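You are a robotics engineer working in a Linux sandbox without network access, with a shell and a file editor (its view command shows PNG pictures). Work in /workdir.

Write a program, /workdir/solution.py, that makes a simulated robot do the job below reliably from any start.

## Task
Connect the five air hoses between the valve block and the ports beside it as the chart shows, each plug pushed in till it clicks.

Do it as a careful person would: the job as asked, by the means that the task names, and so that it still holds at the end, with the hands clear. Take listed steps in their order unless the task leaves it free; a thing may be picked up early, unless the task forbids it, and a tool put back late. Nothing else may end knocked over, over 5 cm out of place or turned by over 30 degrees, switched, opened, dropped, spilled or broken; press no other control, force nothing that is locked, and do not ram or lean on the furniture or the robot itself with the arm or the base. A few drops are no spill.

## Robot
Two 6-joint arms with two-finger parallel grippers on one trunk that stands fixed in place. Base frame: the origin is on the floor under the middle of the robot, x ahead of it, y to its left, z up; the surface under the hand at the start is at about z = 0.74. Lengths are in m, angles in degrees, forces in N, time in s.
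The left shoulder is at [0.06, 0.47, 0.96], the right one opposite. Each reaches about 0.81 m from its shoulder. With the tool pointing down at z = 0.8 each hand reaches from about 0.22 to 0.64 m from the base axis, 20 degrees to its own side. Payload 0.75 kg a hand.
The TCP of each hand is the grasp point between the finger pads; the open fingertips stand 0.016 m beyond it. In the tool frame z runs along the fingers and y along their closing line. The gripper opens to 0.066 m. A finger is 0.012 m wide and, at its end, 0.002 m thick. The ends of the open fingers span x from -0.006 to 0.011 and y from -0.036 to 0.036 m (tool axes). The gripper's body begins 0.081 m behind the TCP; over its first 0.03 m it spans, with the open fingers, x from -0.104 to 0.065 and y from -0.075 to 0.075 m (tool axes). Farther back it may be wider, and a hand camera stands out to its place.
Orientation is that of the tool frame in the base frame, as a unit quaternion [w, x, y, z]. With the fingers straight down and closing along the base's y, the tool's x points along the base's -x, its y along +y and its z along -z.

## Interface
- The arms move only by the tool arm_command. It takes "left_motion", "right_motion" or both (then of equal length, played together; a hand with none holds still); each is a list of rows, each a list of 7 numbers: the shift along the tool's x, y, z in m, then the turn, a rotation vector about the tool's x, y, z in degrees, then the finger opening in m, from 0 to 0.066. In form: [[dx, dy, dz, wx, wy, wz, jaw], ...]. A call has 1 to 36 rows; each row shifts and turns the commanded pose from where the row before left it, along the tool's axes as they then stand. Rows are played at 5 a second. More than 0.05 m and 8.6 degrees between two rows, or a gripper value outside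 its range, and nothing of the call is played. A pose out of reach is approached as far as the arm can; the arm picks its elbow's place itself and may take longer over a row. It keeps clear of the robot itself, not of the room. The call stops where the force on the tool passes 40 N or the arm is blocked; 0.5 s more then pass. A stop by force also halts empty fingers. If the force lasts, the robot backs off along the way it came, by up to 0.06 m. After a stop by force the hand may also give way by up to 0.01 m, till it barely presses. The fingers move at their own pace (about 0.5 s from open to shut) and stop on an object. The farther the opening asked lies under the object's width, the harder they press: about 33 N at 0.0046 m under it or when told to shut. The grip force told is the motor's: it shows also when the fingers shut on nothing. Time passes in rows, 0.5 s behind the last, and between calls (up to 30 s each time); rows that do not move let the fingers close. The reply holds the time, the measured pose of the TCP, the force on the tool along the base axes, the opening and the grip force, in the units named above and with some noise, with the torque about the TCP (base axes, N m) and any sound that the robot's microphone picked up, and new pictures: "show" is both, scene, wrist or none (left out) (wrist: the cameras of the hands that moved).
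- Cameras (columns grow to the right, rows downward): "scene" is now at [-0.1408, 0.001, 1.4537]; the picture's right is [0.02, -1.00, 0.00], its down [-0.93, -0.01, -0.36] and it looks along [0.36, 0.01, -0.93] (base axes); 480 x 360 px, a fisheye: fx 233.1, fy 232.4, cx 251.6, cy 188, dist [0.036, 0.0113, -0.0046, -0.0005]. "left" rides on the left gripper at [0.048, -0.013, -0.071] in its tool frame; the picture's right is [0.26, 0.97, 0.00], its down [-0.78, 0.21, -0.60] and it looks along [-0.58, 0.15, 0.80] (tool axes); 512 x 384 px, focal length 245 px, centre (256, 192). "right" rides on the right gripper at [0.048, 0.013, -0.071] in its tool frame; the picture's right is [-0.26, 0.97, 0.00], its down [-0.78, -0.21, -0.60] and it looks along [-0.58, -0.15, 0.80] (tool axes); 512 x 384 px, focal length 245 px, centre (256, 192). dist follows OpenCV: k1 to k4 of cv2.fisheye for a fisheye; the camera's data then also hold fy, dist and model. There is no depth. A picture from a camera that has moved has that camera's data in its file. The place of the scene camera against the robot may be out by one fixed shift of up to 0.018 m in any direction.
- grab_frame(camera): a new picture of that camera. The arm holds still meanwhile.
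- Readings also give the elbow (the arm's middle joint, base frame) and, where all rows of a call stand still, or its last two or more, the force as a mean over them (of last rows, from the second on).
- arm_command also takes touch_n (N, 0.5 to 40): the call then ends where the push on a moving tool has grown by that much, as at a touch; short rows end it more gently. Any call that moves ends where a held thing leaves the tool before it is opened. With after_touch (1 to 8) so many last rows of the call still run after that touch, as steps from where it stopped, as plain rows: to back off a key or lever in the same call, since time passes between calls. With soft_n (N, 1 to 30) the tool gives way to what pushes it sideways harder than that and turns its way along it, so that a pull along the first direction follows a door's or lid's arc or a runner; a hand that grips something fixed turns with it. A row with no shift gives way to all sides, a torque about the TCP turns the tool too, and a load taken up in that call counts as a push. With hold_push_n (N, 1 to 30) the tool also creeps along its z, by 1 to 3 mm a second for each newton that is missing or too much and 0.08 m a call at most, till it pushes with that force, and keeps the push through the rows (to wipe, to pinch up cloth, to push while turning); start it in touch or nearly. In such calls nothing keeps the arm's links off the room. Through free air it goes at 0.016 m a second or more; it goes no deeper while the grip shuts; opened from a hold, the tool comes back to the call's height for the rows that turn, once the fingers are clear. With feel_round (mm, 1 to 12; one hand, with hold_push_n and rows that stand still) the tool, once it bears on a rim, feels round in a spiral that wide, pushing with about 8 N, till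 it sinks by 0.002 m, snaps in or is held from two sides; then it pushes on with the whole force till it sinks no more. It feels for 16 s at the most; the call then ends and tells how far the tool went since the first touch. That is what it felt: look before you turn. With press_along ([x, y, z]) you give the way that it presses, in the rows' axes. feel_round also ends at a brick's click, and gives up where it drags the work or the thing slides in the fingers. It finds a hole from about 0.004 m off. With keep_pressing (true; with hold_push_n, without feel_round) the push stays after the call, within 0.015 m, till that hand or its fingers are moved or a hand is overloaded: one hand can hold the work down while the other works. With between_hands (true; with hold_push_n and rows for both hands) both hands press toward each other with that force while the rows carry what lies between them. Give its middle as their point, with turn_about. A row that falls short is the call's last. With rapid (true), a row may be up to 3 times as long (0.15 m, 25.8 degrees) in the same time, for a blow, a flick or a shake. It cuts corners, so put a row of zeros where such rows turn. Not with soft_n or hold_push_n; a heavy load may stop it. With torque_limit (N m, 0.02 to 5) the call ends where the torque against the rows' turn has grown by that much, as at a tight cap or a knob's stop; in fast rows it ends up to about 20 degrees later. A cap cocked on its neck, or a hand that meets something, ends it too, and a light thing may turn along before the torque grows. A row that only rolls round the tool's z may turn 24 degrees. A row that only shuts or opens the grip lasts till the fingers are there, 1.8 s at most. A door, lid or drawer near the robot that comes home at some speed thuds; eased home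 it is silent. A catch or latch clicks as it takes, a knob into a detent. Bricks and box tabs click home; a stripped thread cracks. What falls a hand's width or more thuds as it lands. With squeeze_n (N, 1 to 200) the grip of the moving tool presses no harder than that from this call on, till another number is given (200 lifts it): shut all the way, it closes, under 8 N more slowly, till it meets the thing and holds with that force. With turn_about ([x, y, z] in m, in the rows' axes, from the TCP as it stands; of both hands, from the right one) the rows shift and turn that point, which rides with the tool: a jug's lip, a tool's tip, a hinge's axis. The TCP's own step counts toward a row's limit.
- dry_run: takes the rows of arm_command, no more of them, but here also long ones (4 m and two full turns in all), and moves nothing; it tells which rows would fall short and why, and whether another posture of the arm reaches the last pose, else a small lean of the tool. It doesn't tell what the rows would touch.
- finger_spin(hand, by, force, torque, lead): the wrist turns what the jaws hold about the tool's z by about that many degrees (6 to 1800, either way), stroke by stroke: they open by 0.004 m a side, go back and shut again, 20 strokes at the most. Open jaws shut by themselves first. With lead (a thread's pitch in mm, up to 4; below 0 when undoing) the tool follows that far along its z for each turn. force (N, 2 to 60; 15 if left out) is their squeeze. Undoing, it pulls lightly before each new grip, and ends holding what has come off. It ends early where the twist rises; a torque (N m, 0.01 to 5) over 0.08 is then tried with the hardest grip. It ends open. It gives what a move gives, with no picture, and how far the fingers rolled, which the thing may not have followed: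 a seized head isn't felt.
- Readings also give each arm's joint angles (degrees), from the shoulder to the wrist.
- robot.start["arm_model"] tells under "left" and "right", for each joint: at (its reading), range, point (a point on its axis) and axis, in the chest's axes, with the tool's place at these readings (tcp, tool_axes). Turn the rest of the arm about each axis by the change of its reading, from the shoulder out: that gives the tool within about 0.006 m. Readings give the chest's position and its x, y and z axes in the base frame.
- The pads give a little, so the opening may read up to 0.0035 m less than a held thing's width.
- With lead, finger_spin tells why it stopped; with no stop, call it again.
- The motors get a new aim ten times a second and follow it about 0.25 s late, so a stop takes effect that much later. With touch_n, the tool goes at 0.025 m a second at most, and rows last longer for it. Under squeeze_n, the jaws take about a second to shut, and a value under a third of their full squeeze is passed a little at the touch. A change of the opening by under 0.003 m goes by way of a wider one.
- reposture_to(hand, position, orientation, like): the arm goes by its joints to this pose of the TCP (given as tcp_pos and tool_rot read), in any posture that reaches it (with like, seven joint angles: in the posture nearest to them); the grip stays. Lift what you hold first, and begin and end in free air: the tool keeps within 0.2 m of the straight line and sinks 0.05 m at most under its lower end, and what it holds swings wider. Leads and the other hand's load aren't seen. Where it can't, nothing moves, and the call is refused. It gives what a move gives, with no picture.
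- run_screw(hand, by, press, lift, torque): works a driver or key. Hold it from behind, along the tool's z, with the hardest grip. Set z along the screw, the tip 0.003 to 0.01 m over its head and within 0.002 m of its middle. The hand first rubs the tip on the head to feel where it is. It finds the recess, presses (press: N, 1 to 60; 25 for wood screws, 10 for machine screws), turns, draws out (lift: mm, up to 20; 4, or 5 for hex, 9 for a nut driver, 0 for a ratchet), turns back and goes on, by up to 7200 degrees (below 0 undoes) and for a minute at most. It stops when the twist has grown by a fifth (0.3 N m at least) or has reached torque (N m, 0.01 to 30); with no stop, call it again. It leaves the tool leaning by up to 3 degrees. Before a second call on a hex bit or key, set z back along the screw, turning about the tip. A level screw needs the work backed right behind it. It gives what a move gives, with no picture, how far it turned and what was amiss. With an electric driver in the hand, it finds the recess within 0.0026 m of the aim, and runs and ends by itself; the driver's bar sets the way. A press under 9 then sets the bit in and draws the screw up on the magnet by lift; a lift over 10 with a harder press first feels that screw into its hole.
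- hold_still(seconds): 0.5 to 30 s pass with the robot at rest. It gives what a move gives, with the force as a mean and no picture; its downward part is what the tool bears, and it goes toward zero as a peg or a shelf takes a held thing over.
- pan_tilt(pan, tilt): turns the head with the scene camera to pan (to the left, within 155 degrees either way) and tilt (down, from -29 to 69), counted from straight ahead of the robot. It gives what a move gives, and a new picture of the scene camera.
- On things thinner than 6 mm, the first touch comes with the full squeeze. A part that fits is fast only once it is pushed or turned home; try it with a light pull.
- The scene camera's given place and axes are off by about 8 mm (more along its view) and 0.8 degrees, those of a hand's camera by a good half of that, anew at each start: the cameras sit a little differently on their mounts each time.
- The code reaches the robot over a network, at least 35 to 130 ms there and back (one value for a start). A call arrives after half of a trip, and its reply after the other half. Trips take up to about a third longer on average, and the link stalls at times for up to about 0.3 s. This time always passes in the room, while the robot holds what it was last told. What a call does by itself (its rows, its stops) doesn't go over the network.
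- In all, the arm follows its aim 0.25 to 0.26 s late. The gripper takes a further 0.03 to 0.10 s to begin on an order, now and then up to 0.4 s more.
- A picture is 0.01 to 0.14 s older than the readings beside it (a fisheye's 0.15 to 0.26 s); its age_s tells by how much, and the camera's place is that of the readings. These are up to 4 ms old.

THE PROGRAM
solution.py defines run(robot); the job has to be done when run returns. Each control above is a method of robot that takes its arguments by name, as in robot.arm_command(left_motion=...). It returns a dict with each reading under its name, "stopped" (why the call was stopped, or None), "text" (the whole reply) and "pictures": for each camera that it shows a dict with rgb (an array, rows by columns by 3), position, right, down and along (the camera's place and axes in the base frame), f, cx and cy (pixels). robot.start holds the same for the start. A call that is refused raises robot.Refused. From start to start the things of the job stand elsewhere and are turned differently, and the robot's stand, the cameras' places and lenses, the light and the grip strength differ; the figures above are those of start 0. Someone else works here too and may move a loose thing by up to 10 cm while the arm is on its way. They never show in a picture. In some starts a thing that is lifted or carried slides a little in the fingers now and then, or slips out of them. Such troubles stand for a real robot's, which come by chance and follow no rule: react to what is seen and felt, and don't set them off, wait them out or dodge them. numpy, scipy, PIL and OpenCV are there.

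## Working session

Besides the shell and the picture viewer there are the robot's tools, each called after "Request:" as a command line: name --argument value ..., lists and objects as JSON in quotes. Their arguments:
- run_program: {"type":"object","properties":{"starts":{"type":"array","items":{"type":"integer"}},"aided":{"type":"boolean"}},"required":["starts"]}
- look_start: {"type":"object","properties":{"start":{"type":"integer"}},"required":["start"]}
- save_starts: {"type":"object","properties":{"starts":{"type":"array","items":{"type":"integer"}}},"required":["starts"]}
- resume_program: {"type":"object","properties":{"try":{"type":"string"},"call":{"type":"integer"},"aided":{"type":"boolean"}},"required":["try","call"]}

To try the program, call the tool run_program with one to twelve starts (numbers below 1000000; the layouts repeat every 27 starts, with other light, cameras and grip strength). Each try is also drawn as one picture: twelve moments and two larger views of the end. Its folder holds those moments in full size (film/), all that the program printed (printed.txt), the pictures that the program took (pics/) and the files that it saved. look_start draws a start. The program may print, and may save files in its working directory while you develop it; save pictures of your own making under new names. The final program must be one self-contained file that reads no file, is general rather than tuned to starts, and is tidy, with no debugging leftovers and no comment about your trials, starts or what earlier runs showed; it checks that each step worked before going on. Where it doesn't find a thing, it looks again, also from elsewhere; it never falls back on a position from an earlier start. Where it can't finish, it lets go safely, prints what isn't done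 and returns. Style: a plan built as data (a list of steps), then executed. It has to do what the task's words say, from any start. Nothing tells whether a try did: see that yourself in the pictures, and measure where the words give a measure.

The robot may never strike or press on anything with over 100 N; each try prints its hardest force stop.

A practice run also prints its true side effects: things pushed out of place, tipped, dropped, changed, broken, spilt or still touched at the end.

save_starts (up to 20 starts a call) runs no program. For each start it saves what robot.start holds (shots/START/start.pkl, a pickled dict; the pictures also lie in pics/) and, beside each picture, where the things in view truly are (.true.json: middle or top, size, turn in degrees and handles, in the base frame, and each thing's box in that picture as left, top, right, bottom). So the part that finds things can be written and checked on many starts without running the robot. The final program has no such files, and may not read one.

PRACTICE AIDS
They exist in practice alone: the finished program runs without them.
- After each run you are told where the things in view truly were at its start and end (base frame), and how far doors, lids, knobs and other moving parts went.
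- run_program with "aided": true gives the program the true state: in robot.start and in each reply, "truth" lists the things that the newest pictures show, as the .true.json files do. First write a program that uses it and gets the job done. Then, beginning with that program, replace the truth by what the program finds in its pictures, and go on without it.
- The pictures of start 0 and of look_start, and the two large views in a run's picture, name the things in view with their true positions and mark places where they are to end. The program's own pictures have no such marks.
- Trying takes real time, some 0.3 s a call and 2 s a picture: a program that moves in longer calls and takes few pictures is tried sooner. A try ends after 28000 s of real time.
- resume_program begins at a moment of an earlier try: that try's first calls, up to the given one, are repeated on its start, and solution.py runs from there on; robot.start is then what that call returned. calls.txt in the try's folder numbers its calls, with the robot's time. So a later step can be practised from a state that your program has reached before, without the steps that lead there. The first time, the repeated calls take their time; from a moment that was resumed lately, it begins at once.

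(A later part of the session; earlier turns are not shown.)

```bash
cd /workdir && wc -l src/*.py && cat src/a_head.py src/b_view.py src/c_fingers.py
```

```text
  119 src/a_head.py
  139 src/b_view.py
   35 src/c_fingers.py
  123 src/d_panel.py
  185 src/e_plug.py
  183 src/f_hand.py
   33 src/g_cal.py
   62 src/g_room.py
  198 src/h_cell.py
  435 src/i_job.py
 1512 total
"""Connects five air hoses between the valve block and the ports beside it."""
from itertools import product

import cv2
import numpy as np
from scipy import ndimage as ndi
from scipy.optimize import least_squares
from scipy.spatial.transform import Rotation

X, Y, Z = np.eye(3)
TABLE = 0.74


# ---------------------------------------------------------------- geometry

def unit(v):
    v = np.asarray(v, float)
    return v / (np.linalg.norm(v, axis=-1, keepdims=True) + 1e-12)


def turn(vector):
    """Rotation matrix of a rotation vector in degrees."""
    return cv2.Rodrigues(np.radians(np.asarray(vector, float)))[0]


def turn_of(matrix):
    """Rotation vector, in degrees, of a rotation matrix."""
    return Rotation.from_matrix(matrix).as_rotvec(degrees=True)


def angle_about(axis, a, b):
    """The turn about an axis, in degrees, that brings a nearest to b."""
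    return np.degrees(np.arctan2(np.linalg.det([axis, a, b]), a @ b - (a @ axis) * (b @ axis)))


def heading_of(direction):
    return angle_about(Z, X, direction)


class Pose:
    """A rigid transform; calling it maps points."""

    def __init__(self, p=(0, 0, 0), R=np.eye(3)):
        self.p, self.R = np.array(p, float), np.array(R, float)

    def __call__(self, points):
        return np.asarray(points, float) @ self.R.T + self.p

    def __mul__(self, other):
        return Pose(self(other.p), self.R @ other.R)

    def inv(self):
        return Pose(-self.p @ self.R, self.R.T)

    def shifted(self, by):
        return Pose(self.p + by, self.R)

    def gap_to(self, other):
        """Shift (m) and turn (degrees) that lead to the other pose."""
        return np.r_[other.p - self.p, turn_of(other.R @ self.R.T)]

    def moved(self, gap):
        return Pose(self.p + gap[:3], turn(gap[3:]) @ self.R)


class Kinematics:
    """One arm's chain of joints, built from the robot's own model."""

    def __init__(self, model, chest):
        self.used = [i for i, axis in enumerate(model["axis"]) if any(axis)]
        self.home = np.array(model["at"])[self.used]
        self.range = np.array(model["range"])[self.used]
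        self.points = chest(np.array(model["point"])[self.used])
        self.axes = unit(np.array(model["axis"])[self.used]) @ chest.R.T
        tool_axes = Rotation.from_matrix(np.array(model["tool_axes"]).T).as_matrix()
        self.tool = chest * Pose(model["tcp"], tool_axes)

    def forward(self, q):
        """The tool's pose, and its Jacobian (m and degrees for each degree)."""
        chain, points, axes = Pose(), [], []
        for point, axis, angle in zip(self.points, self.axes, q - self.home):
            points.append(chain(point))
            axes.append(chain.R @ axis)
            R = turn(axis * angle)
            chain = chain * Pose(point - R @ point, R)
        tool = chain * self.tool
        return tool, np.c_[np.radians(np.cross(axes, tool.p - points)), axes].T

    def refine(self, q, pose, joints=6):
        """Joint angles near q that reach the pose; with three joints, its position only."""
        q, weight = np.array(q, float), np.r_[np.full(3, 200.0), np.ones(3)]
        for _ in range(12):
            tool, jacobian = self.forward(q)
            gap, jacobian = (tool.gap_to(pose) * weight)[:joints], (jacobian * weight[:, None])[:joints, :joints]
            if np.abs(gap).max() < 0.02:
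                break
            step = np.linalg.solve(jacobian.T @ jacobian + 0.003 * np.eye(joints), jacobian.T @ gap)
            q[:joints] += step * min(1, 15 / np.abs(step).max())
        return q

    def posture(self, pose):
        """Joint angles that reach the pose with the elbow up and the wrist bent down, or None."""
        (shoulder, elbow, wrist), axes = self.points[[1, 2, 4]], self.axes
        motion = pose * self.tool.inv()
        reach, upper, fore = motion(wrist) - shoulder, elbow - shoulder, wrist - elbow
        bend = (reach @ reach - upper @ upper - fore @ fore) / (2 * np.linalg.norm(upper) * np.linalg.norm(fore))
        if abs(bend) > 1:
            return None
        by = np.zeros(6)
        by[0] = angle_about(axes[0], upper + fore, reach)
        by[2] = np.degrees(np.arccos(bend)) - angle_about(axes[2], upper, fore)
        swing, fold = turn(axes[0] * by[0]), turn(axes[2] * by[2])
        by[1] = angle_about(axes[1], upper + fold @ fore, reach @ swing)
        rest = (swing @ turn(axes[1] * by[1]) @ fold).T @ motion.R
        by[3] = angle_about(axes[3], axes[5], rest @ axes[5])
        rest = turn(axes[3] * -by[3]) @ rest
        by[4] = angle_about(axes[4], axes[5], rest @ axes[5])
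        by[5] = angle_about(axes[5], axes[4], turn(axes[4] * -by[4]) @ rest @ axes[4])
        return (self.home + by + 180) % 360 - 180


# ---------------------------------------------------------------- pictures

BRIGHT, DARK, ANY = np.full(3, 1 / 3), np.full(3, -1 / 3), np.zeros(3)


class View:
    """A picture with the pose of its camera in the base frame."""

    def __init__(self, picture):
        self.data = picture
        self.rgb = cv2.GaussianBlur(np.asarray(picture["rgb"], np.float32), (0, 0), 0.6)
        self.soft = np.log(cv2.GaussianBlur(self.rgb, (0, 0), 1.2) + 8)
        axes = np.array([picture["right"], picture["down"], picture["along"]]).T
        self.pose = Pose(picture["position"], Rotation.from_matrix(axes).as_matrix())
        self.focal = np.array([picture["f"], picture.get("fy", picture["f"])])
        self.centre = np.array([picture["cx"], picture["cy"]]) - 0.5
        self.hidden, self.masks = np.zeros(self.rgb.shape[:2], np.uint8), None

    def project(self, points):
        c = self.pose.inv()(points)
        if "dist" in self.data:
            r = np.hypot(c[..., :1], c[..., 1:2]) + 1e-12
            angle = np.arctan2(r, c[..., 2:])
            bent = angle * np.polyval([*self.data["dist"][::-1], 1], angle ** 2)
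            return self.centre + self.focal * c[..., :2] * bent / r
        return self.centre + self.focal * c[..., :2] / np.maximum(c[..., 2:], 1e-3)

    def rays(self, pixels):
        flat = (np.asarray(pixels, float) - self.centre) / self.focal
        return unit(np.concatenate([flat, np.ones_like(flat[..., :1])], -1)) @ self.pose.R.T

    def read(self, pixels, image=None):
        """Interpolated values of the picture, or of an image of its size."""
        image = self.rgb if image is None else image
        grid = np.clip(pixels, -9, 9999).astype(np.float32).reshape(len(pixels), -1, 2)
        values = cv2.remap(image, grid, None, cv2.INTER_LINEAR, borderMode=cv2.BORDER_REPLICATE)
        return values.reshape(pixels.shape[:-1] + image.shape[2:])

    def shows(self, pixels):
        """Whether pixels lie in the picture and clear of the fingers."""
        size = np.array(self.hidden.shape[::-1])
        inside = ((pixels > 2) & (pixels < size - 3)).all(-1)
        index = np.clip(np.rint(pixels), 0, size - 1).astype(int)
        return inside & (self.hidden[index[..., 1], index[..., 0]] == 0)


def ring_edges(corners, tint):
    """Edges (from, to, tint) round a polygon that runs clockwise in the picture."""
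    return [(a, b, tint) for a, b in zip(corners, np.roll(corners, -1, 0))]


def edge_samples(view, pose, edges, spacing=2.5):
    """Points along model edges, with their outward normals in the picture and their tints."""
    a, b, tint = (np.array(column, float) for column in zip(*edges))
    run = view.project(pose(b)) - view.project(pose(a))
    count = np.clip(np.rint(np.linalg.norm(run, axis=1) / spacing), 1, 60).astype(int)
    edge = np.repeat(np.arange(len(a)), count)
    share = np.concatenate([(np.arange(n) + 0.5) / n for n in count])[:, None]
    points = a[edge] + (b - a)[edge] * share
    run = unit(view.project(pose(points + (b - a)[edge] * 0.01)) - view.project(pose(points)))
    return points, np.c_[run[:, 1], -run[:, 0]], tint[edge]


def edge_peaks(view, pixels, normals, tints, reach):
    """Offsets and strengths of the steps met along each normal.

    A tint weighs the log colour channels: by it the inside has to exceed the outside."""
    offsets = np.arange(-reach - 2.5, reach + 2.6, 0.5)
    line = pixels[:, None] + offsets[None, :, None] * normals[:, None]
    side = (normals[:, ::-1] * [1, -1])[:, None]
    colour = sum(view.read(line + k * side) for k in (-1, 0, 1)) / 3
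    slope = np.linalg.norm(colour[:, 6:-2] - colour[:, 2:-6], axis=2)
    log = np.log(colour + 8)
    change = np.einsum("nkc,nc->nk", log[:, :-10] - log[:, 10:], tints)
    gate = np.where(tints.any(1)[:, None], np.clip(change / 0.2, 0, 1), 1)
    before, here, after = slope[:, :-2], slope[:, 1:-1], slope[:, 2:]
    contrast = here / (colour[:, 5:-5].mean(2) + 25)
    strength = gate * contrast ** 2 / (contrast ** 2 + 0.12 ** 2) * ((here >= before) & (here > after))
    shift = 0.25 * (after - before) / np.maximum(2 * here - before - after, 1e-6)
    return offsets[5:-5] + np.clip(shift, -0.25, 0.25), strength


def displaced(pose, state, pivot):
    """The pose after a shift and a turn given in the pivot's axes."""
    return pivot * Pose(state[:3], turn(state[3:6])) * pivot.inv() * pose


def fit_outline(view, outline, expected, spread, start=None, pivot=None, reaches=(5, 3, 2)):
    """Moves a model till its outline lies on edges of the picture.

    The pose may leave the expected one by about `spread`: three shifts and three turns in the
    axes of `pivot`; a seventh number frees the view's focal length as well.
    Returns the pose and the share of the outline that is met."""
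    pivot = pivot or expected
    pose, spread, focal = start or expected, np.array(spread, float), view.focal
    local = pivot.inv() * pose * expected.inv() * pivot
    state = np.r_[local.p, turn_of(local.R), 0][:len(spread)]
    for reach in reaches:
        points, normals, tints = outline(view, pose)
        if len(points) < 8:
            return pose, 0.0
        pixels = view.project(pose(points))
        offsets, strength = edge_peaks(view, pixels, normals, tints, reach)

        def across(state):
            view.focal = focal * (1 + state[6:].sum())
            return ((view.project(displaced(expected, state, pivot)(points)) - pixels) * normals).sum(1)

        slopes = np.array([across(state + step * 0.01) * 100 for step in np.diag(spread)]).T
        for width in np.geomspace(0.6 * reach, 0.7, 6):
            miss = offsets - across(state)[:, None]
            weight = strength * np.exp(-0.5 * (miss / width) ** 2)
            miss = (weight * miss).sum(1) / (weight.sum(1) + 1e-9)
            met = weight.max(1)
            weighted = slopes.T * met / 1.5
            state += spread * np.linalg.solve(weighted @ slopes + np.eye(len(state)), weighted @ miss - state / spread)
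        across(state)
        pose = displaced(expected, state, pivot)
    return pose, float(met.mean())


def shift_scores(view, outline, pose, shifts):
    """For each of many shifts of the model, how much of its outline falls on fitting contrast."""
    points, normals, tints = outline(view, pose)
    if len(points) < 8:
        return np.zeros(len(shifts))
    points, normals, tints = (column[::len(points) // 90 + 1] for column in (points, normals, tints))
    pixels = view.project(pose(points) + shifts[:, None])
    step = view.read(pixels - 2 * normals, view.soft) - view.read(pixels + 2 * normals, view.soft)
    contrast = np.where(tints.any(1), (step * tints).sum(2), 0.5 * np.abs(step).mean(2))
    return np.tanh(contrast / 0.4).mean(1)


def lattice(*ranges):
    """All points of a grid given as (half width, step) along x, y and z."""
    axes = [np.arange(-half, half + step / 2, step) for half, step in ranges]
    return np.stack(np.meshgrid(*axes), -1).reshape(-1, len(axes))


# ---------------------------------------------------------------- the fingers

# Silhouette of one finger in the tool frame; y counts outward from its pad.
FINGER_EDGE = np.array([[-0.0194, 0.0047, -0.03], [-0.0026, 0.0, 0.0157],
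                        [0.0073, 0.0001, 0.016], [0.0070, 0.0021, 0.016], [0.0142, 0.0179, -0.02]])
FINGER_ROOT = np.array([[x, y, z] for x, inner, outer, z in (
    (-0.0194, 0.0047, 0.022, -0.03), (0.0142, 0.0037, 0.018, -0.02), (0.0235, 0.006, 0.027, -0.043),
    (0.0235, 0.007, 0.03, -0.055), (-0.026, 0.008, 0.03, -0.06)) for y in (inner, outer)])


def finger_points(points, opening, side):
    return (points + [0, opening / 2, 0]) * [1, side, 1]


def finger_outline(opening):
    def outline(view, pose):
        edges = []
        for side in (1, -1):
            chain = finger_points(FINGER_EDGE, opening, side)[::side]
            edges += [(a, b, DARK) for a, b in zip(chain, chain[1:])]
        points, normals, tints = edge_samples(view, pose, edges)
        seen = view.shows(view.project(pose(points)))
        return points[seen], normals[seen], tints[seen]
    return outline


def finger_mask(view, tool, opening):
    mask = np.zeros_like(view.hidden)
    for side in (1, -1):
        for part in (FINGER_EDGE, FINGER_ROOT):
            pixels = np.clip(view.project(tool(finger_points(part, opening, side))), -2e4, 2e4)
            cv2.fillConvexPoly(mask, cv2.convexHull(np.rint(pixels).astype(np.int32)), 1)
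    return mask
```

```bash
cd /workdir && cat src/d_panel.py src/e_plug.py
```

```text
# ---------------------------------------------------------------- the row of ports
# Its frame sits in the mouth of the middle valve: x into the block, y to the left, z up.

PORT_NAMES = ["FOLD", "BACK", "1", "2", "3", "4", "5", "SUCK", "BLOW", "EJECT"]
PORT_Y = np.array([0.265, 0.175, 0.09, 0.045, 0.0, -0.045, -0.09, -0.175, -0.24, -0.305])
HOLE_RADIUS, NUT_RADIUS = 0.0041, 0.0116
LABEL_LOW, LABEL_HIGH, DIGIT_HALF, WORD_HALF = 0.0163, 0.0309, 0.0082, 0.0184
FACE_LOW, FACE_HIGH, VALVE_HALF, POST_HALF = -0.0383, 0.0352, 0.1146, 0.0197
PORT_HEIGHT = 0.045
BRASS = np.array([0.7, 0.2, -0.9])


def port_place(name):
    return Y * PORT_Y[PORT_NAMES.index(name)]


def face_polygon(y, radius, corners):
    angle = np.arange(corners) * 2 * np.pi / corners
    return np.c_[0 * angle, y - radius * np.sin(angle), radius * np.cos(angle)]


def face_rectangle(y, half, low, high):
    return np.array([[0, y + half, high], [0, y - half, high], [0, y - half, low], [0, y + half, low]])


def panel_outline(taken=()):
    """Edges of the faces, labels and free ports."""
    def outline(view, pose):
        edges = ring_edges(face_rectangle(0, VALVE_HALF, FACE_LOW, FACE_HIGH), ANY)
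        for name, y in zip(PORT_NAMES, PORT_Y):
            half = DIGIT_HALF if name.isdigit() else WORD_HALF
            edges += ring_edges(face_rectangle(y, half, LABEL_LOW, LABEL_HIGH), BRIGHT)
            if not name.isdigit():
                edges += ring_edges(face_rectangle(y, POST_HALF, FACE_LOW, 0.012), ANY)[1:]
            if name not in taken:
                edges += ring_edges(face_polygon(y, HOLE_RADIUS, 16), DARK)
                if name != "BLOW":
                    edges += ring_edges(face_polygon(y, NUT_RADIUS, 6), BRASS)
        points, normals, tints = edge_samples(view, pose, edges)
        seen = view.shows(view.project(pose(points))) & (view.pose.inv()(pose(points))[:, 2] > 0.03)
        return points[seen], normals[seen], tints[seen]
    return outline


def find_holes(view, panel, low, high):
    """Pixels of dark holes ringed with brass, within a (y, z) window of the faces."""
    step = 0.001
    z, y = np.mgrid[low[1]:high[1]:step, low[0]:high[0]:step]
    pixels = view.project(panel(np.dstack([0 * y, y, z])))
    face = np.log(cv2.GaussianBlur(view.read(pixels), (0, 0), 1.3) + 8)
    seen = view.shows(pixels)
    shifts = np.rint(face_polygon(0, 0.0086, 12)[:, :0:-1] / step).astype(int)
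    ring = np.array([np.roll(face, -shift, (0, 1)) for shift in shifts])
    counts = np.array([np.roll(seen, -shift, (0, 1)) for shift in shifts])
    darker = np.tanh((ring[..., 0] - face[..., 0]) / 0.5)
    warmer = np.tanh((ring - face) @ BRASS / 0.2)
    brassy = np.tanh((ring @ BRASS - np.median(face[seen] @ BRASS) + 0.1) / 0.2) if seen.any() else 0
    score = ((darker + warmer + brassy) / 3 * counts).sum(0) / np.maximum(counts.sum(0), 7) * seen
    peaks = np.argwhere((score == ndi.maximum_filter(score, 15)) & (score > 0.6))
    peaks = sorted(peaks, key=lambda at: -score[tuple(at)])[:14]
    return np.array([pixels[tuple(at)] for at in peaks]).reshape(-1, 2)


def fit_points(view, points, pixels, expected, spread, pivot):
    """The likeliest pose that puts points on pixels, and how unlikely it is."""
    spread, state = np.array(spread, float), np.zeros(6)

    def moved(state):
        return pivot * Pose(state[:3] * spread[:3], turn(state[3:] * spread[3:])) * pivot.inv() * expected

    def miss(state):
        return (pixels - view.project(moved(state)(points))).ravel() / 2.5

    for _ in range(3):
        slopes = np.array([(miss(state) - miss(state + step)) * 100 for step in np.eye(6) / 100])
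        state += np.linalg.solve(slopes @ slopes.T + np.eye(6), slopes @ miss(state) - state)
    return moved(state), state @ state + miss(state) @ miss(state)


def face_agreement(view, panel):
    """How well the faces under the ports show their colours: blue, grey, black, brass, grey."""
    pixels = view.project(panel(np.c_[0 * PORT_Y, PORT_Y, 0 * PORT_Y - 0.018]))
    colour = np.log(view.read(pixels) + 8)
    warmth = colour[:, 0] - colour[:, 2]
    kind = np.where(warmth < -0.5, -1, np.where(warmth > 0.65, 1, 0))
    wanted = np.array([-1, -1, 0, 0, 0, 0, 0, 0, 1, 0])
    return (np.where(kind == wanted, 0.3, -1.0) * view.shows(pixels)).sum()


def search_panel(view, expected, spread, pivot):
    """The row of ports in a wide view, when its place is known only roughly; or None."""
    holes = find_holes(view, expected, (-0.42, -0.06), (0.40, 0.06))
    ports = np.outer(PORT_Y, Y)
    guess = view.project(expected(ports))
    best, best_score = None, 2.5
    for hole in holes:
        for first in np.flatnonzero(np.linalg.norm(guess - hole, axis=1) < 150):
            pose = fit_points(view, ports[[first]], hole[None], expected, spread, pivot)[0]
            pairs, cost = {first: hole}, 0.0
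            for port in np.argsort(np.abs(PORT_Y - PORT_Y[first]))[1:]:
                gaps = np.linalg.norm(holes - view.project(pose(ports[port])), axis=1)
                if gaps.min() < 22:
                    trial = {**pairs, port: holes[gaps.argmin()]}
                    found = fit_points(view, ports[list(trial)], np.array(list(trial.values())), expected, spread, pivot)
                    if len(pairs) == 1 or found[1] < cost + 12:
                        pairs, (pose, cost) = trial, found
            score = len(pairs) + face_agreement(view, pose) - cost / 12
            if len(pairs) >= 3 and score > best_score:
                best, best_score = pose, score
    if best is None:
        return None
    pose, met = fit_outline(view, panel_outline(), expected, spread, best, pivot, (6, 4, 3, 2))
    return pose if met > 0.4 else None


def track_panel(view, expected, within, spread, taken=()):
    """The row of ports in a view, when its place is nearly known; and how much of its outline is met."""
    shifts = lattice((0, 1), (within, within / 12), (within, within / 12))
    outline = panel_outline(taken)
    scores = shift_scores(view, outline, expected, shifts) - 0.02 * (shifts ** 2).sum(1) / within ** 2
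    return fit_outline(view, outline, expected, spread, expected.shifted(shifts[scores.argmax()]), Pose(view.tool.p))


# ---------------------------------------------------------------- plugs
# A plug's frame sits in the middle of its coloured body: x toward the nose, z out of a flat.

TINTS = {"white": np.array([0.1, 0.3, 0.6]), "blue": np.array([-0.9, 0.1, 0.8]), "red": np.array([1.0, -0.8, -0.2]),
         "yellow": np.array([0.45, 0.65, -1.0]), "green": np.array([-0.7, 1.0, -0.3])}
# Profiles as (x, radius); the body has eight flats, its radius is that of their corners.
PROFILE = np.array([[-0.0138, 0.0076], [-0.0115, 0.00866], [0.0120, 0.00866], [0.0140, 0.0068],
                    [-0.0228, 0.0034], [-0.0185, 0.0051], [-0.0138, 0.0051],
                    [0.0140, 0.0036], [0.0258, 0.0036], [0.0270, 0.0025]])
BODY, TAIL, NOSE = PROFILE[:4], PROFILE[4:7], PROFILE[7:]
PLUG_RADIUS, HOSE_RADIUS, TIP = 0.008, 0.003, X * 0.027
# Chroma of the table top: red over green, and yellow over blue.
WOOD = np.array([0.13, 0.25])
PLAN_STEP = 0.0015


def lathe(profile, corners):
    angle = (np.arange(corners) + 0.5) * 2 * np.pi / corners
    return np.array([[x, r * np.cos(a), r * np.sin(a)] for x, r in profile for a in angle])


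def hull_of(view, pose, points):
    """Those points that make the silhouette of a convex body, clockwise in the picture."""
    pixels = view.project(pose(points)).astype(np.float32)
    return points[cv2.convexHull(pixels, returnPoints=False)[:, 0]]


def plug_outline(colour, held=False):
    def outline(view, pose):
        eye, tint = pose.inv()(view.pose.p), TINTS[colour]
        hulls = [hull_of(view, pose, lathe(*part)) for part in ((BODY, 8), (TAIL, 20), (NOSE, 16))]
        shapes = [view.project(pose(hull)).astype(np.float32) for hull in hulls]
        nearness = [0, 1 if eye[0] < BODY[0, 0] else -1, 1 if eye[0] > BODY[-1, 0] else -1]
        parts = []
        for part, hull in enumerate(hulls):
            points, normals, tints = edge_samples(view, pose, ring_edges(hull, ANY if part else tint), 2)
            pixels = view.project(pose(points))
            depth = np.array([[cv2.pointPolygonTest(shape, tuple(pixel), True) for pixel in pixels] for shape in shapes])
            seen = view.shows(pixels) | (held & (points[:, 1] * np.sign(eye[1]) < 0.005))
            for other in range(3):
                if nearness[other] > nearness[part]:
                    seen &= depth[other] < -1
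            if part and colour != "white":
                tints[depth[0] > 0] = -tint
            parts.append((points[seen], normals[seen], tints[seen]))
        return [np.concatenate(column) for column in zip(*parts)]
    return outline


def hide(view, pose, points, margin=2):
    """Marks the silhouette of a convex body as hiding what lies behind it."""
    points = points[view.pose.inv()(pose(points))[:, 2] > 0.01]
    if len(points) > 2:
        shape = np.rint(np.clip(view.project(pose(hull_of(view, pose, points))), -2e4, 2e4)).astype(np.int32)
        cv2.fillConvexPoly(view.hidden, shape, 1)
        cv2.polylines(view.hidden, [shape], True, 1, 2 * margin)


def colour_masks(view):
    """For each hose colour, the pixels that show it. The table top serves as the colour reference."""
    log = np.log(view.rgb + 8)
    shade = np.dstack([log[..., 0] - log[..., 1], log[..., :2].mean(2) - log[..., 2], log.mean(2)])
    wood = (np.abs(shade[..., :2] - WOOD) < [0.1, 0.15]).all(2) & (shade[..., 2] > 4) & (view.hidden == 0)
    shade -= np.median(shade[wood], 0) if wood.sum() > 2000 else np.r_[WOOD, 4.7]
    nearby = cv2.blur(shade[..., 2] * wood, (61, 61)) / (cv2.blur(wood.astype(np.float32), (61, 61)) + 0.02)
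    red, yellow, light = shade[..., 0], shade[..., 1], shade[..., 2] - nearby
    masks = {"red": (red > 0.27) & (yellow < 0.7 * red),
             "green": (red < -0.3) & (yellow > 0.5 * red - 0.03),
             "blue": (yellow < -0.45) & (red < -0.1),
             "yellow": (yellow > 0.24 - 0.25 * np.clip(light, 0, 0.6)) & (np.abs(red + 0.04) < 0.18),
             "white": (light > 0.15) & (np.abs(yellow + 0.26) < 0.16) & (np.abs(red + 0.14) < 0.12)}
    return {colour: mask.astype(np.float32) for colour, mask in masks.items()}


def colour_share(view, mask, points):
    """The share of the visible points that show a colour; a half where too few are visible."""
    pixels = view.project(points)
    seen = view.shows(pixels)
    return float(view.read(pixels[seen], mask).mean()) if seen.sum() > 2 else 0.5


def body_share(view, mask, plug):
    return colour_share(view, mask, plug(lattice((0.008, 0.002), (0.004, 0.002), (0, 1)) + [0.002, 0, 0.006]))


def rim_share(view, mask, plug):
    return colour_share(view, mask, plug(lattice((0.012, 0.003), (0.014, 0.028), (0, 1))))


def crowding(view, masks, colour, thing):
    """The share of the span of the open fingers round a thing that other hoses take up."""
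    span = level(thing)(lattice((0.009, 0.002), (0.015, 0.001), (0, 1)) + X * 0.002)
    return sum(colour_share(view, mask, span) for other, mask in masks.items() if other != colour)


def hose_share(view, mask, plug):
    run = np.arange(0.004, 0.02, 0.002)[:, None]
    return max(colour_share(view, mask, plug(X * TAIL[0, 0] + run * [-1, bend, -0.1]))
               for bend in np.arange(-0.45, 0.5, 0.15))


def plan_of(view, mask, window, half):
    """A mask as it would be seen from straight above a window of the table, and the places of its cells."""
    x, y = np.mgrid[-half[0]:half[0]:PLAN_STEP, -half[1]:half[1]:PLAN_STEP]
    places = window(np.dstack([x, y, 0 * x]))
    pixels = view.project(places)
    return view.read(pixels, mask) * view.shows(pixels), places


def plug_shape(along, across):
    """Weights that answer to a plug's body with its hose behind it."""
    outside = np.maximum(np.abs(along) - 0.013, across - PLUG_RADIUS)
    body, rim = outside < 0, (outside > 0.003) & (outside < 0.008)
    hose = (np.abs(along + 0.031) < 0.007) & (across < HOSE_RADIUS)
    return body / body.sum() - rim / rim.sum() + 0.15 * hose / hose.sum()


def hose_shape(along, across):
    """Weights that answer to a straight piece of hose."""
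    core = (np.abs(along) < 0.012) * np.maximum(0, 1 - (across / HOSE_RADIUS) ** 2)
    flanks = (np.abs(along) < 0.012) & (across > 0.005) & (across < 0.009)
    return core / core.sum() - 1.5 * flanks / flanks.sum()


def matches(plan, places, shape, least, count):
    """Places and headings at which a shape fits the plan, the best first."""
    x, y = np.mgrid[-26:27, -26:27] * PLAN_STEP
    headings, answers = np.arange(0, 360, 15), []
    for heading in headings:
        along, across, _ = np.moveaxis(np.dstack([x, y, 0 * x]) @ turn(Z * heading), 2, 0)
        answers.append(cv2.filter2D(plan, -1, shape(along, np.abs(across)), borderType=cv2.BORDER_CONSTANT))
    best, which = np.max(answers, 0), np.argmax(answers, 0)
    for _ in range(count):
        at = np.unravel_index(best.argmax(), best.shape)
        if best[at] < least:
            break
        best[np.linalg.norm(places - places[at], axis=2) < 0.016] = 0
        yield places[at], headings[which[at]]


def find_plugs(view, mask, colour, window, half, raised=False):
    """Plugs of one colour that lie in a window of the table, as (quality, pose)."""
    outline, shifts, found = plug_outline(colour), lattice((0.004, 0.001), (0.004, 0.001), (0, 1)), []
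    spread = [0.005, 0.005, 0.005, 15, 10, 8] if raised else [0.005, 0.005, 0.002, 4, 3, 8]
    for place, lie in matches(*plan_of(view, mask, window, half), plug_shape, 0.4, 4):
        fits = []
        for heading in (lie, lie + 180):
            poses = [Pose(place, window.R @ turn(Z * (heading + more))) for more in range(-24, 25, 8)]
            scores = np.array([shift_scores(view, outline, pose, shifts) for pose in poses])
            which, shift = np.unravel_index(scores.argmax(), scores.shape)
            plug, met = fit_outline(view, outline, poses[which].shifted(shifts[shift]), spread, reaches=(4, 3, 2))
            fits.append((met + 0.2 * hose_share(view, mask, plug) - 0.5 * rim_share(view, mask, plug), plug))
        quality, plug = max(fits, key=lambda fit: fit[0])
        if quality > 0.55 and body_share(view, mask, plug) > 0.45:
            found.append((quality, plug))
    return found


def find_hose(view, masks, colour, window, half):
    """Pieces of one hose in a window of the table, as (crowding by the other hoses, pose)."""
    pieces = [Pose(place, window.R @ turn(Z * heading))
              for place, heading in matches(*plan_of(view, masks[colour], window, half), hose_shape, 0.5, 24)]
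    return [(crowding(view, masks, colour, piece), piece) for piece in pieces]


def track_held(view, colour, expected, within):
    """Where a plug sits between the fingers (tool frame), and how much of its outline is met."""
    outline, spread = plug_outline(colour, held=True), [0.003, 0.0004, 0.003, 3, 6, 1]
    along, side = unit(expected.R[:, 0] * [1, 0, 1]), Y * np.sign(expected.R[1, 1])
    centred = view.tool * Pose(expected.p * [1, 0, 1], np.c_[along, side, np.cross(along, side)])
    shifts = lattice((within, within / 8), (0, 1), (within, within / 8)) @ centred.R.T
    fits = [fit_outline(view, outline, centred, spread, reaches=(3, 2, 2))]
    for tilt in (0, -8, 8, -16, 16, -28, 28):
        pose = centred * Pose(R=turn(Y * tilt))
        scores = shift_scores(view, outline, pose, shifts)
        for _ in range(2):
            shift = shifts[scores.argmax()]
            scores[np.linalg.norm(shifts - shift, axis=1) < 0.003] = -1
            fits.append(fit_outline(view, outline, pose.shifted(shift), spread, reaches=(4, 3, 2)))
        if max(met for _, met in fits) > 0.65:
            break
    plug, met = max(fits, key=lambda fit: fit[1] - np.linalg.norm(centred.gap_to(fit[0]) * ([10] * 3 + [0.002] * 3)))
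    return view.tool.inv() * plug, met
```

```bash
cd /workdir && cat src/f_hand.py src/g_cal.py src/g_room.py
```

```text
# ---------------------------------------------------------------- a hand

WIDE = 0.066
FINGERS_DOWN = np.diag([-1.0, 1.0, -1.0])
# Spread of an arm's faults: six joint zeros, the wrist's sag, the tool's and the shoulder's place.
FAULT_SPREAD = np.r_[1, 1, 1, 3, 3, 3, 5, np.full(3, 0.002), np.full(3, 0.002)]
# Degrees by which the joints trail their aims: by friction alone, and for each metre that the hand is held out.
FRICTION_LAG = np.array([0.14, 0, 0.1, 0.14, 0.14, 0.14])
LOADED_FRICTION_LAG, SAG = np.array([0, 1.55, 1.1, 0, 0, 0]), np.array([0, 2.4, 1.2, 0, 0, 0])
# N m for each degree that a joint is kept from its aim.
STIFFNESS = np.array([1.3, 4.6, 3.9, 1.3, 2.5, 0.3])


class Stuck(Exception):
    """A step could not be done as planned."""


def attitude(yaw=0.0, pitch=0.0, lean=0.0):
    """Tool axes: the fingers point down and `pitch` toward the heading `yaw`, leaning about that heading."""
    return turn(Z * yaw) @ turn(X * lean) @ turn(Y * -pitch) @ FINGERS_DOWN


class Hand:
    """An arm with its gripper and camera. Poses are true ones: readings corrected by the known faults."""

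    def __init__(self, robot, name):
        start = robot.start
        self.robot, self.name, self.side = robot, name, 1 if name == "left" else -1
        self.arm = Kinematics(start["arm_model"][name], Pose(start["chest position"]))
        self.faults = np.zeros(len(FAULT_SPREAD))
        self.note(start)
        self.aim, self.adrift, self.jaw = self.read, True, WIDE
        self.drag, self.trim, self.push = np.zeros(6), np.zeros(6), np.zeros(3)
        view = View(start["pictures"][name])
        self.stated_mount = self.mount = self.read.inv() * view.pose
        self.focal, self.finger_views = view.focal, []
        self.rest = Pose([0.30, 0.38 * self.side, TABLE + 0.24], attitude())

    def note(self, reply):
        w, x, y, z = reply[f"{self.name}_tool_rot"]
        self.read = Pose(reply[f"{self.name}_tcp_pos"], Rotation.from_quat([x, y, z, w]).as_matrix())
        self.q = self.arm.refine(np.array(reply[f"{self.name}_joint angles"])[self.arm.used], self.read)
        self.force = np.array(reply[f"{self.name}_contact_force"])
        self.opening = reply[f"{self.name}_opening"]
        self.clicked = any(sound in str(reply.get("heard")) for sound in ("snap", "click"))
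        self.reply = reply

    def joint_faults(self, q):
        tool, jacobian = self.arm.forward(q)
        lever = np.degrees(jacobian[2]) + np.cross(jacobian[3:].T, tool.R @ Z * -0.12)[:, 2]
        return self.faults[:6] + self.faults[6] * lever * [0, 0, 0, 1, 1, 0]

    def pose_at(self, q):
        return Pose(self.faults[10:]) * self.arm.forward(q + self.joint_faults(q))[0] * Pose(self.faults[7:10])

    @property
    def pose(self):
        return self.pose_at(self.q)

    def joints_for(self, pose):
        """Joint readings at which the tool truly has this pose."""
        q = self.arm.posture(Pose(-self.faults[10:]) * pose * Pose(-self.faults[7:10]))
        if q is None:
            raise Stuck(f"the {self.name} arm cannot reach {np.round(pose.p, 3)}")
        return q - self.joint_faults(q - self.faults[:6])

    def ease(self, pose):
        """Degrees by which a pose keeps clear of a stretched arm, a straight wrist and the joints' ends."""
        q = self.arm.posture(pose)
        if q is None:
            return -90.0
        q -= self.faults[:6]
        ends = np.minimum(q - self.arm.range[:, 0], self.arm.range[:, 1] - q).min()
        return min((q[2] - 20) / 2, q[4] - 8, (130 - abs(q[3])) / 3, ends - 6)

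    def route(self, q, pose, via=(), pace=1.0):
        """Joint readings on the way to a pose. The tool runs straight from point to point, and the
        wrist turns evenly: between the first and the last point of `via`, if there are several."""
        goal = self.joints_for(pose)
        corners = np.array([self.pose_at(q).p, *via, pose.p])
        lengths = np.linalg.norm(np.diff(corners, axis=0), axis=1) + 1e-6
        shares = lengths * ([0, *np.ones(len(via) - 1), 0] if len(via) > 1 else 1)
        marks = np.r_[0, np.cumsum(shares)] / shares.sum()
        path = [q]
        for leg, length in enumerate(lengths):
            swing = np.abs(goal - q).max() * (marks[leg + 1] - marks[leg])
            for along in np.linspace(0, 1, int(max(length / 0.035, swing / 7.5) / pace) + 2)[1:]:
                wrist = (q + (goal - q) * np.interp(along, (0, 1), marks[leg:leg + 2]))[3:]
                near = np.r_[path[-1][:3], wrist]
                gap = corners[leg] + (corners[leg + 1] - corners[leg]) * along - self.pose_at(near).p
                path.append(self.arm.refine(near, self.arm.forward(near)[0].shifted(gap), joints=3))
        return np.array(path[:-1] + [goal])

    def play(self, aims, rest=0, **options):
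        """Sends a series of aims (in the robot's own reckoning) as rows. Tells why they were stopped."""
        rows = []
        for aim in aims:
            gap = self.aim.gap_to(aim)
            count = int(max(np.linalg.norm(gap[:3]) / 0.048, np.linalg.norm(gap[3:]) / 8.4)) + 1
            for _ in range(count):
                after = self.aim.moved(gap / count)
                step, self.aim = self.aim.inv() * after, after
                rows.append([*step.p.tolist(), *turn_of(step.R).tolist(), self.jaw])
        rows += [[0.0] * 6 + [self.jaw]] * rest
        show = options.pop("show", "none")
        for first in range(0, len(rows), 36):
            motion = {f"{self.name}_motion": rows[first:first + 36]}
            self.note(self.robot.arm_command(**motion, **options, show=show if first + 36 >= len(rows) else "none"))
            if self.reply["stopped"]:
                self.adrift = True
                break
        return self.reply["stopped"]

    def aim_for(self, q):
        """The aim that brings the joints to q, against weight and friction, and gives the wanted push."""
        levers = np.degrees(self.arm.forward(q)[1][:3])
        friction = self.drag * (FRICTION_LAG + LOADED_FRICTION_LAG * np.abs(levers[2]))
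        return self.arm.forward(q + SAG * levers[2] + friction + self.trim + self.push @ levers / STIFFNESS)[0]

    def anchor(self):
        """Sets the robot's aim, which a stop leaves unknown, so that the tool stays where it is."""
        self.drag, self.push = np.zeros(6), np.zeros(3)
        self.aim, self.adrift = self.aim_for(self.q), False
        x, y, z, w = Rotation.from_matrix(self.aim.R).as_quat()
        try:
            self.note(self.robot.reposture_to(hand=self.name, position=self.aim.p.tolist(), orientation=[w, x, y, z],
                                              like=list(self.reply[f"{self.name}_joint angles"])))
        except self.robot.Refused:
            self.aim, self.adrift = self.read, True

    def go(self, pose, via=(), jaw=None, pace=1.0, rest=1, touch=None, push=0.0, free=True, look=False):
        """Moves to a pose and ends there with a push. Moves that end in `free` air trim the aim.

        With `look` it returns the camera's view; with `touch`, whether that force ended the move."""
        if self.adrift:
            self.anchor()
        path, aims = self.route(self.q, pose, via, pace), []
        self.jaw = self.jaw if jaw is None else float(jaw)
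        for left, before, q in zip(range(len(path) - 1, 0, -1), path, path[1:]):
            self.drag = np.clip(self.drag + (q - before) / 0.08, -1, 1)
            self.trim *= np.exp(-np.abs(q - before) / 12)
            self.push += (push - self.push) / left
            aims.append(self.aim_for(q))
        if touch:
            return bool(self.play(aims, rest, touch_n=touch))
        stopped = self.play(aims, rest + look, show="wrist" if look else "none")
        if stopped:
            raise Stuck(f"the {self.name} arm was {stopped}")
        if free:
            self.trim = np.clip(self.trim + 0.6 * np.clip(path[-1] - self.q, -0.4, 0.4), -0.7, 0.7)
        return self.view() if look else None

    def settle(self, pose, within, across):
        """Corrects till the fingertips are where the pose wants them, as seen along `across`."""
        for _ in range(5):
            if np.linalg.norm(np.cross(pose(Z * 0.012) - self.pose(Z * 0.012), across)) < within:
                break
            self.go(pose)

    def grip(self, jaw):
        """Opens or shuts the fingers; once more if a stop has halted them."""
        self.jaw = float(jaw)
        if self.play([], rest=4):
            self.play([], rest=4)

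    def look(self):
        self.play([], rest=1, show="wrist")
        return self.view()

    def view(self):
        """The hand camera's latest picture."""
        view = View(self.reply["pictures"][self.name])
        view.q, view.opening = self.q, self.opening
        return self.place(view)

    def place(self, view):
        """Gives a view the camera's pose and lens as they are now known, and masks the fingers."""
        view.tool = self.pose_at(view.q)
        view.pose, view.focal = view.tool * self.mount, self.focal
        view.hidden = cv2.dilate(finger_mask(view, view.tool, view.opening), np.ones((5, 5), np.uint8))
        return view


# ---------------------------------------------------------------- calibration

def find_mount(hand, views):
    """Where the camera truly sits on the gripper, from the outline of the fingers."""
    stated, shifts = hand.stated_mount, lattice(*[(0.012, 0.001)] * 3)
    scores = -0.002 * ((shifts / 0.004) ** 2).sum(1)
    for view in views:
        view.pose, view.focal, view.hidden = stated, hand.focal, np.zeros_like(view.hidden)
        scores += shift_scores(view, finger_outline(view.opening), Pose(), shifts)
    start = Pose(shifts[scores.argmax()])
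    fits = [fit_outline(view, finger_outline(view.opening), Pose(), [0.004] * 3 + [0.5] * 3, start, stated, (6, 4, 2))
            for view in views]
    gaps = [Pose().gap_to(pose) for pose, met in fits if met > 0.85 * max(met for _, met in fits)]
    hand.mount = Pose().moved(np.median(gaps, 0)).inv() * stated


def fit_faults(hands, sightings, panel):
    """Finds the arms' faults and the row's place from sightings (hand, joints, tool in the row's frame)."""
    def unpack(values):
        for hand, faults in zip(hands, values[4:].reshape(2, -1)):
            hand.faults = faults * FAULT_SPREAD
        return Pose(panel.p + values[:3] * 0.01, turn(Z * values[3]))

    def misses(values):
        row = unpack(values)
        gaps = np.array([hand.pose_at(q).gap_to(row * tool) for hand, q, tool in sightings]) / ([0.0015] * 3 + [0.4] * 3)
        gaps /= (1 + (gaps ** 2).mean(1, keepdims=True) / 4) ** 0.35
        return np.r_[gaps.ravel(), values[4:], values[3] / 2, (row.p[2] - TABLE - PORT_HEIGHT) / 0.003]

    first = np.r_[np.zeros(3), turn_of(panel.R)[2], np.concatenate([hand.faults / FAULT_SPREAD for hand in hands])]
    return unpack(least_squares(misses, first, max_nfev=15, x_scale=10.0).x)


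# ---------------------------------------------------------------- room for the gripper

# Boxes (low corner, high corner) in the frame of the row of ports: the blocks, and what stands on them.
FIXTURE = [([0, y - half, -PORT_HEIGHT], [0.05, y + half, FACE_HIGH])
           for y, half in ((0.22, 0.065), (0, 0.115), (-0.175, 0.02), (-0.24, 0.02), (-0.305, 0.02))]
FIXTURE += [([0.01, -0.105, FACE_HIGH], [0.05, 0.105, 0.088]), ([0.008, -0.32, FACE_HIGH], [0.04, -0.16, 0.095]),
            ([0.012, 0.285, -0.012], [0.04, 0.325, 0.014])]
# Where a plug's middle is held, in the tool frame.
SEAT = np.array([0.003, 0.0, 0.008])
# Sections through a finger: z, least x, most x, thickness.
FINGER_SECTIONS = np.array([[0.0156, -0.0026, 0.0078, 0.002], [-0.002, -0.009, 0.011, 0.010], [-0.02, -0.016, 0.0142, 0.018],
                            [-0.032, -0.02, 0.019, 0.023], [-0.043, -0.022, 0.0235, 0.027], [-0.06, -0.026, 0.0235, 0.03]])
GRIPPER_BODY = np.r_[lattice((0.035, 0.0175), (0.075, 0.025), (0.015, 0.015)) + [0, 0, -0.096],
                     lattice((0.084, 0.021), (0.025, 0.025), (0.015, 0.015)) + [-0.02, 0, -0.096]]


def finger_hull(opening):
    """Points on the outside of both fingers; the first four are the corners of their tips."""
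    return np.array([[x, side * (opening / 2 + thickness), z]
                     for z, *ends, thickness in FINGER_SECTIONS for x in ends for side in (1, -1)] +
                    [[np.mean(ends), side * (opening / 2 + thickness), z]
                     for z, *ends, thickness in FINGER_SECTIONS for side in (1, -1)])


def seated_box(port):
    return port_place(port) - [0.04, PLUG_RADIUS, PLUG_RADIUS], port_place(port) + [0, PLUG_RADIUS, PLUG_RADIUS]


def clearance(tool, opening, boxes):
    """The least gap between the gripper and the boxes; the body is given a wider berth than the fingers."""
    low, high = np.array(boxes, float).transpose(1, 0, 2)
    gaps = []
    for points, berth in ((finger_hull(opening), 0), (GRIPPER_BODY, 0.003)):
        points = tool(points)[:, None]
        out = np.maximum(low - points, points - high)
        gaps.append((np.linalg.norm(np.maximum(out, 0), axis=2) + np.minimum(out.max(2), 0)).min() - berth)
    return min(gaps)


def level(plug):
    """The plug's pose without its roll."""
    nose = plug.R[:, 0]
    side = unit(np.cross(Z, nose))
    return Pose(plug.p, np.c_[nose, side, np.cross(nose, side)])


class Grasp:
    """One way for a hand to take hold of a plug, or a piece of hose, that lies on the table."""

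    def __init__(self, hand, thing, radius, table, flip, pitch, lean, play):
        self.hand, self.radius, self.flip, self.pitch, self.lean = hand, radius, flip, pitch, lean
        self.play, self.jaw = play, 2 * radius + play
        thing = level(thing)
        R = thing.R @ attitude(flip, pitch, lean)
        self.up = thing.R @ attitude(flip, 0, lean) @ -Z
        self.held = Pose(SEAT, attitude(flip, pitch).T)
        tool, floor = Pose(thing.p - R @ SEAT, R), min(thing.p[2] - PLUG_RADIUS, table + 0.001) - 0.0005
        lifts = (max(0, floor - tool(finger_hull(opening))[:, 2].min()) for opening in (self.jaw, 2 * radius))
        self.open, self.shut = (tool.shifted(self.up * lift / self.up[2]) for lift in lifts)
        self.above = self.open.shifted(self.up * 0.045)
```

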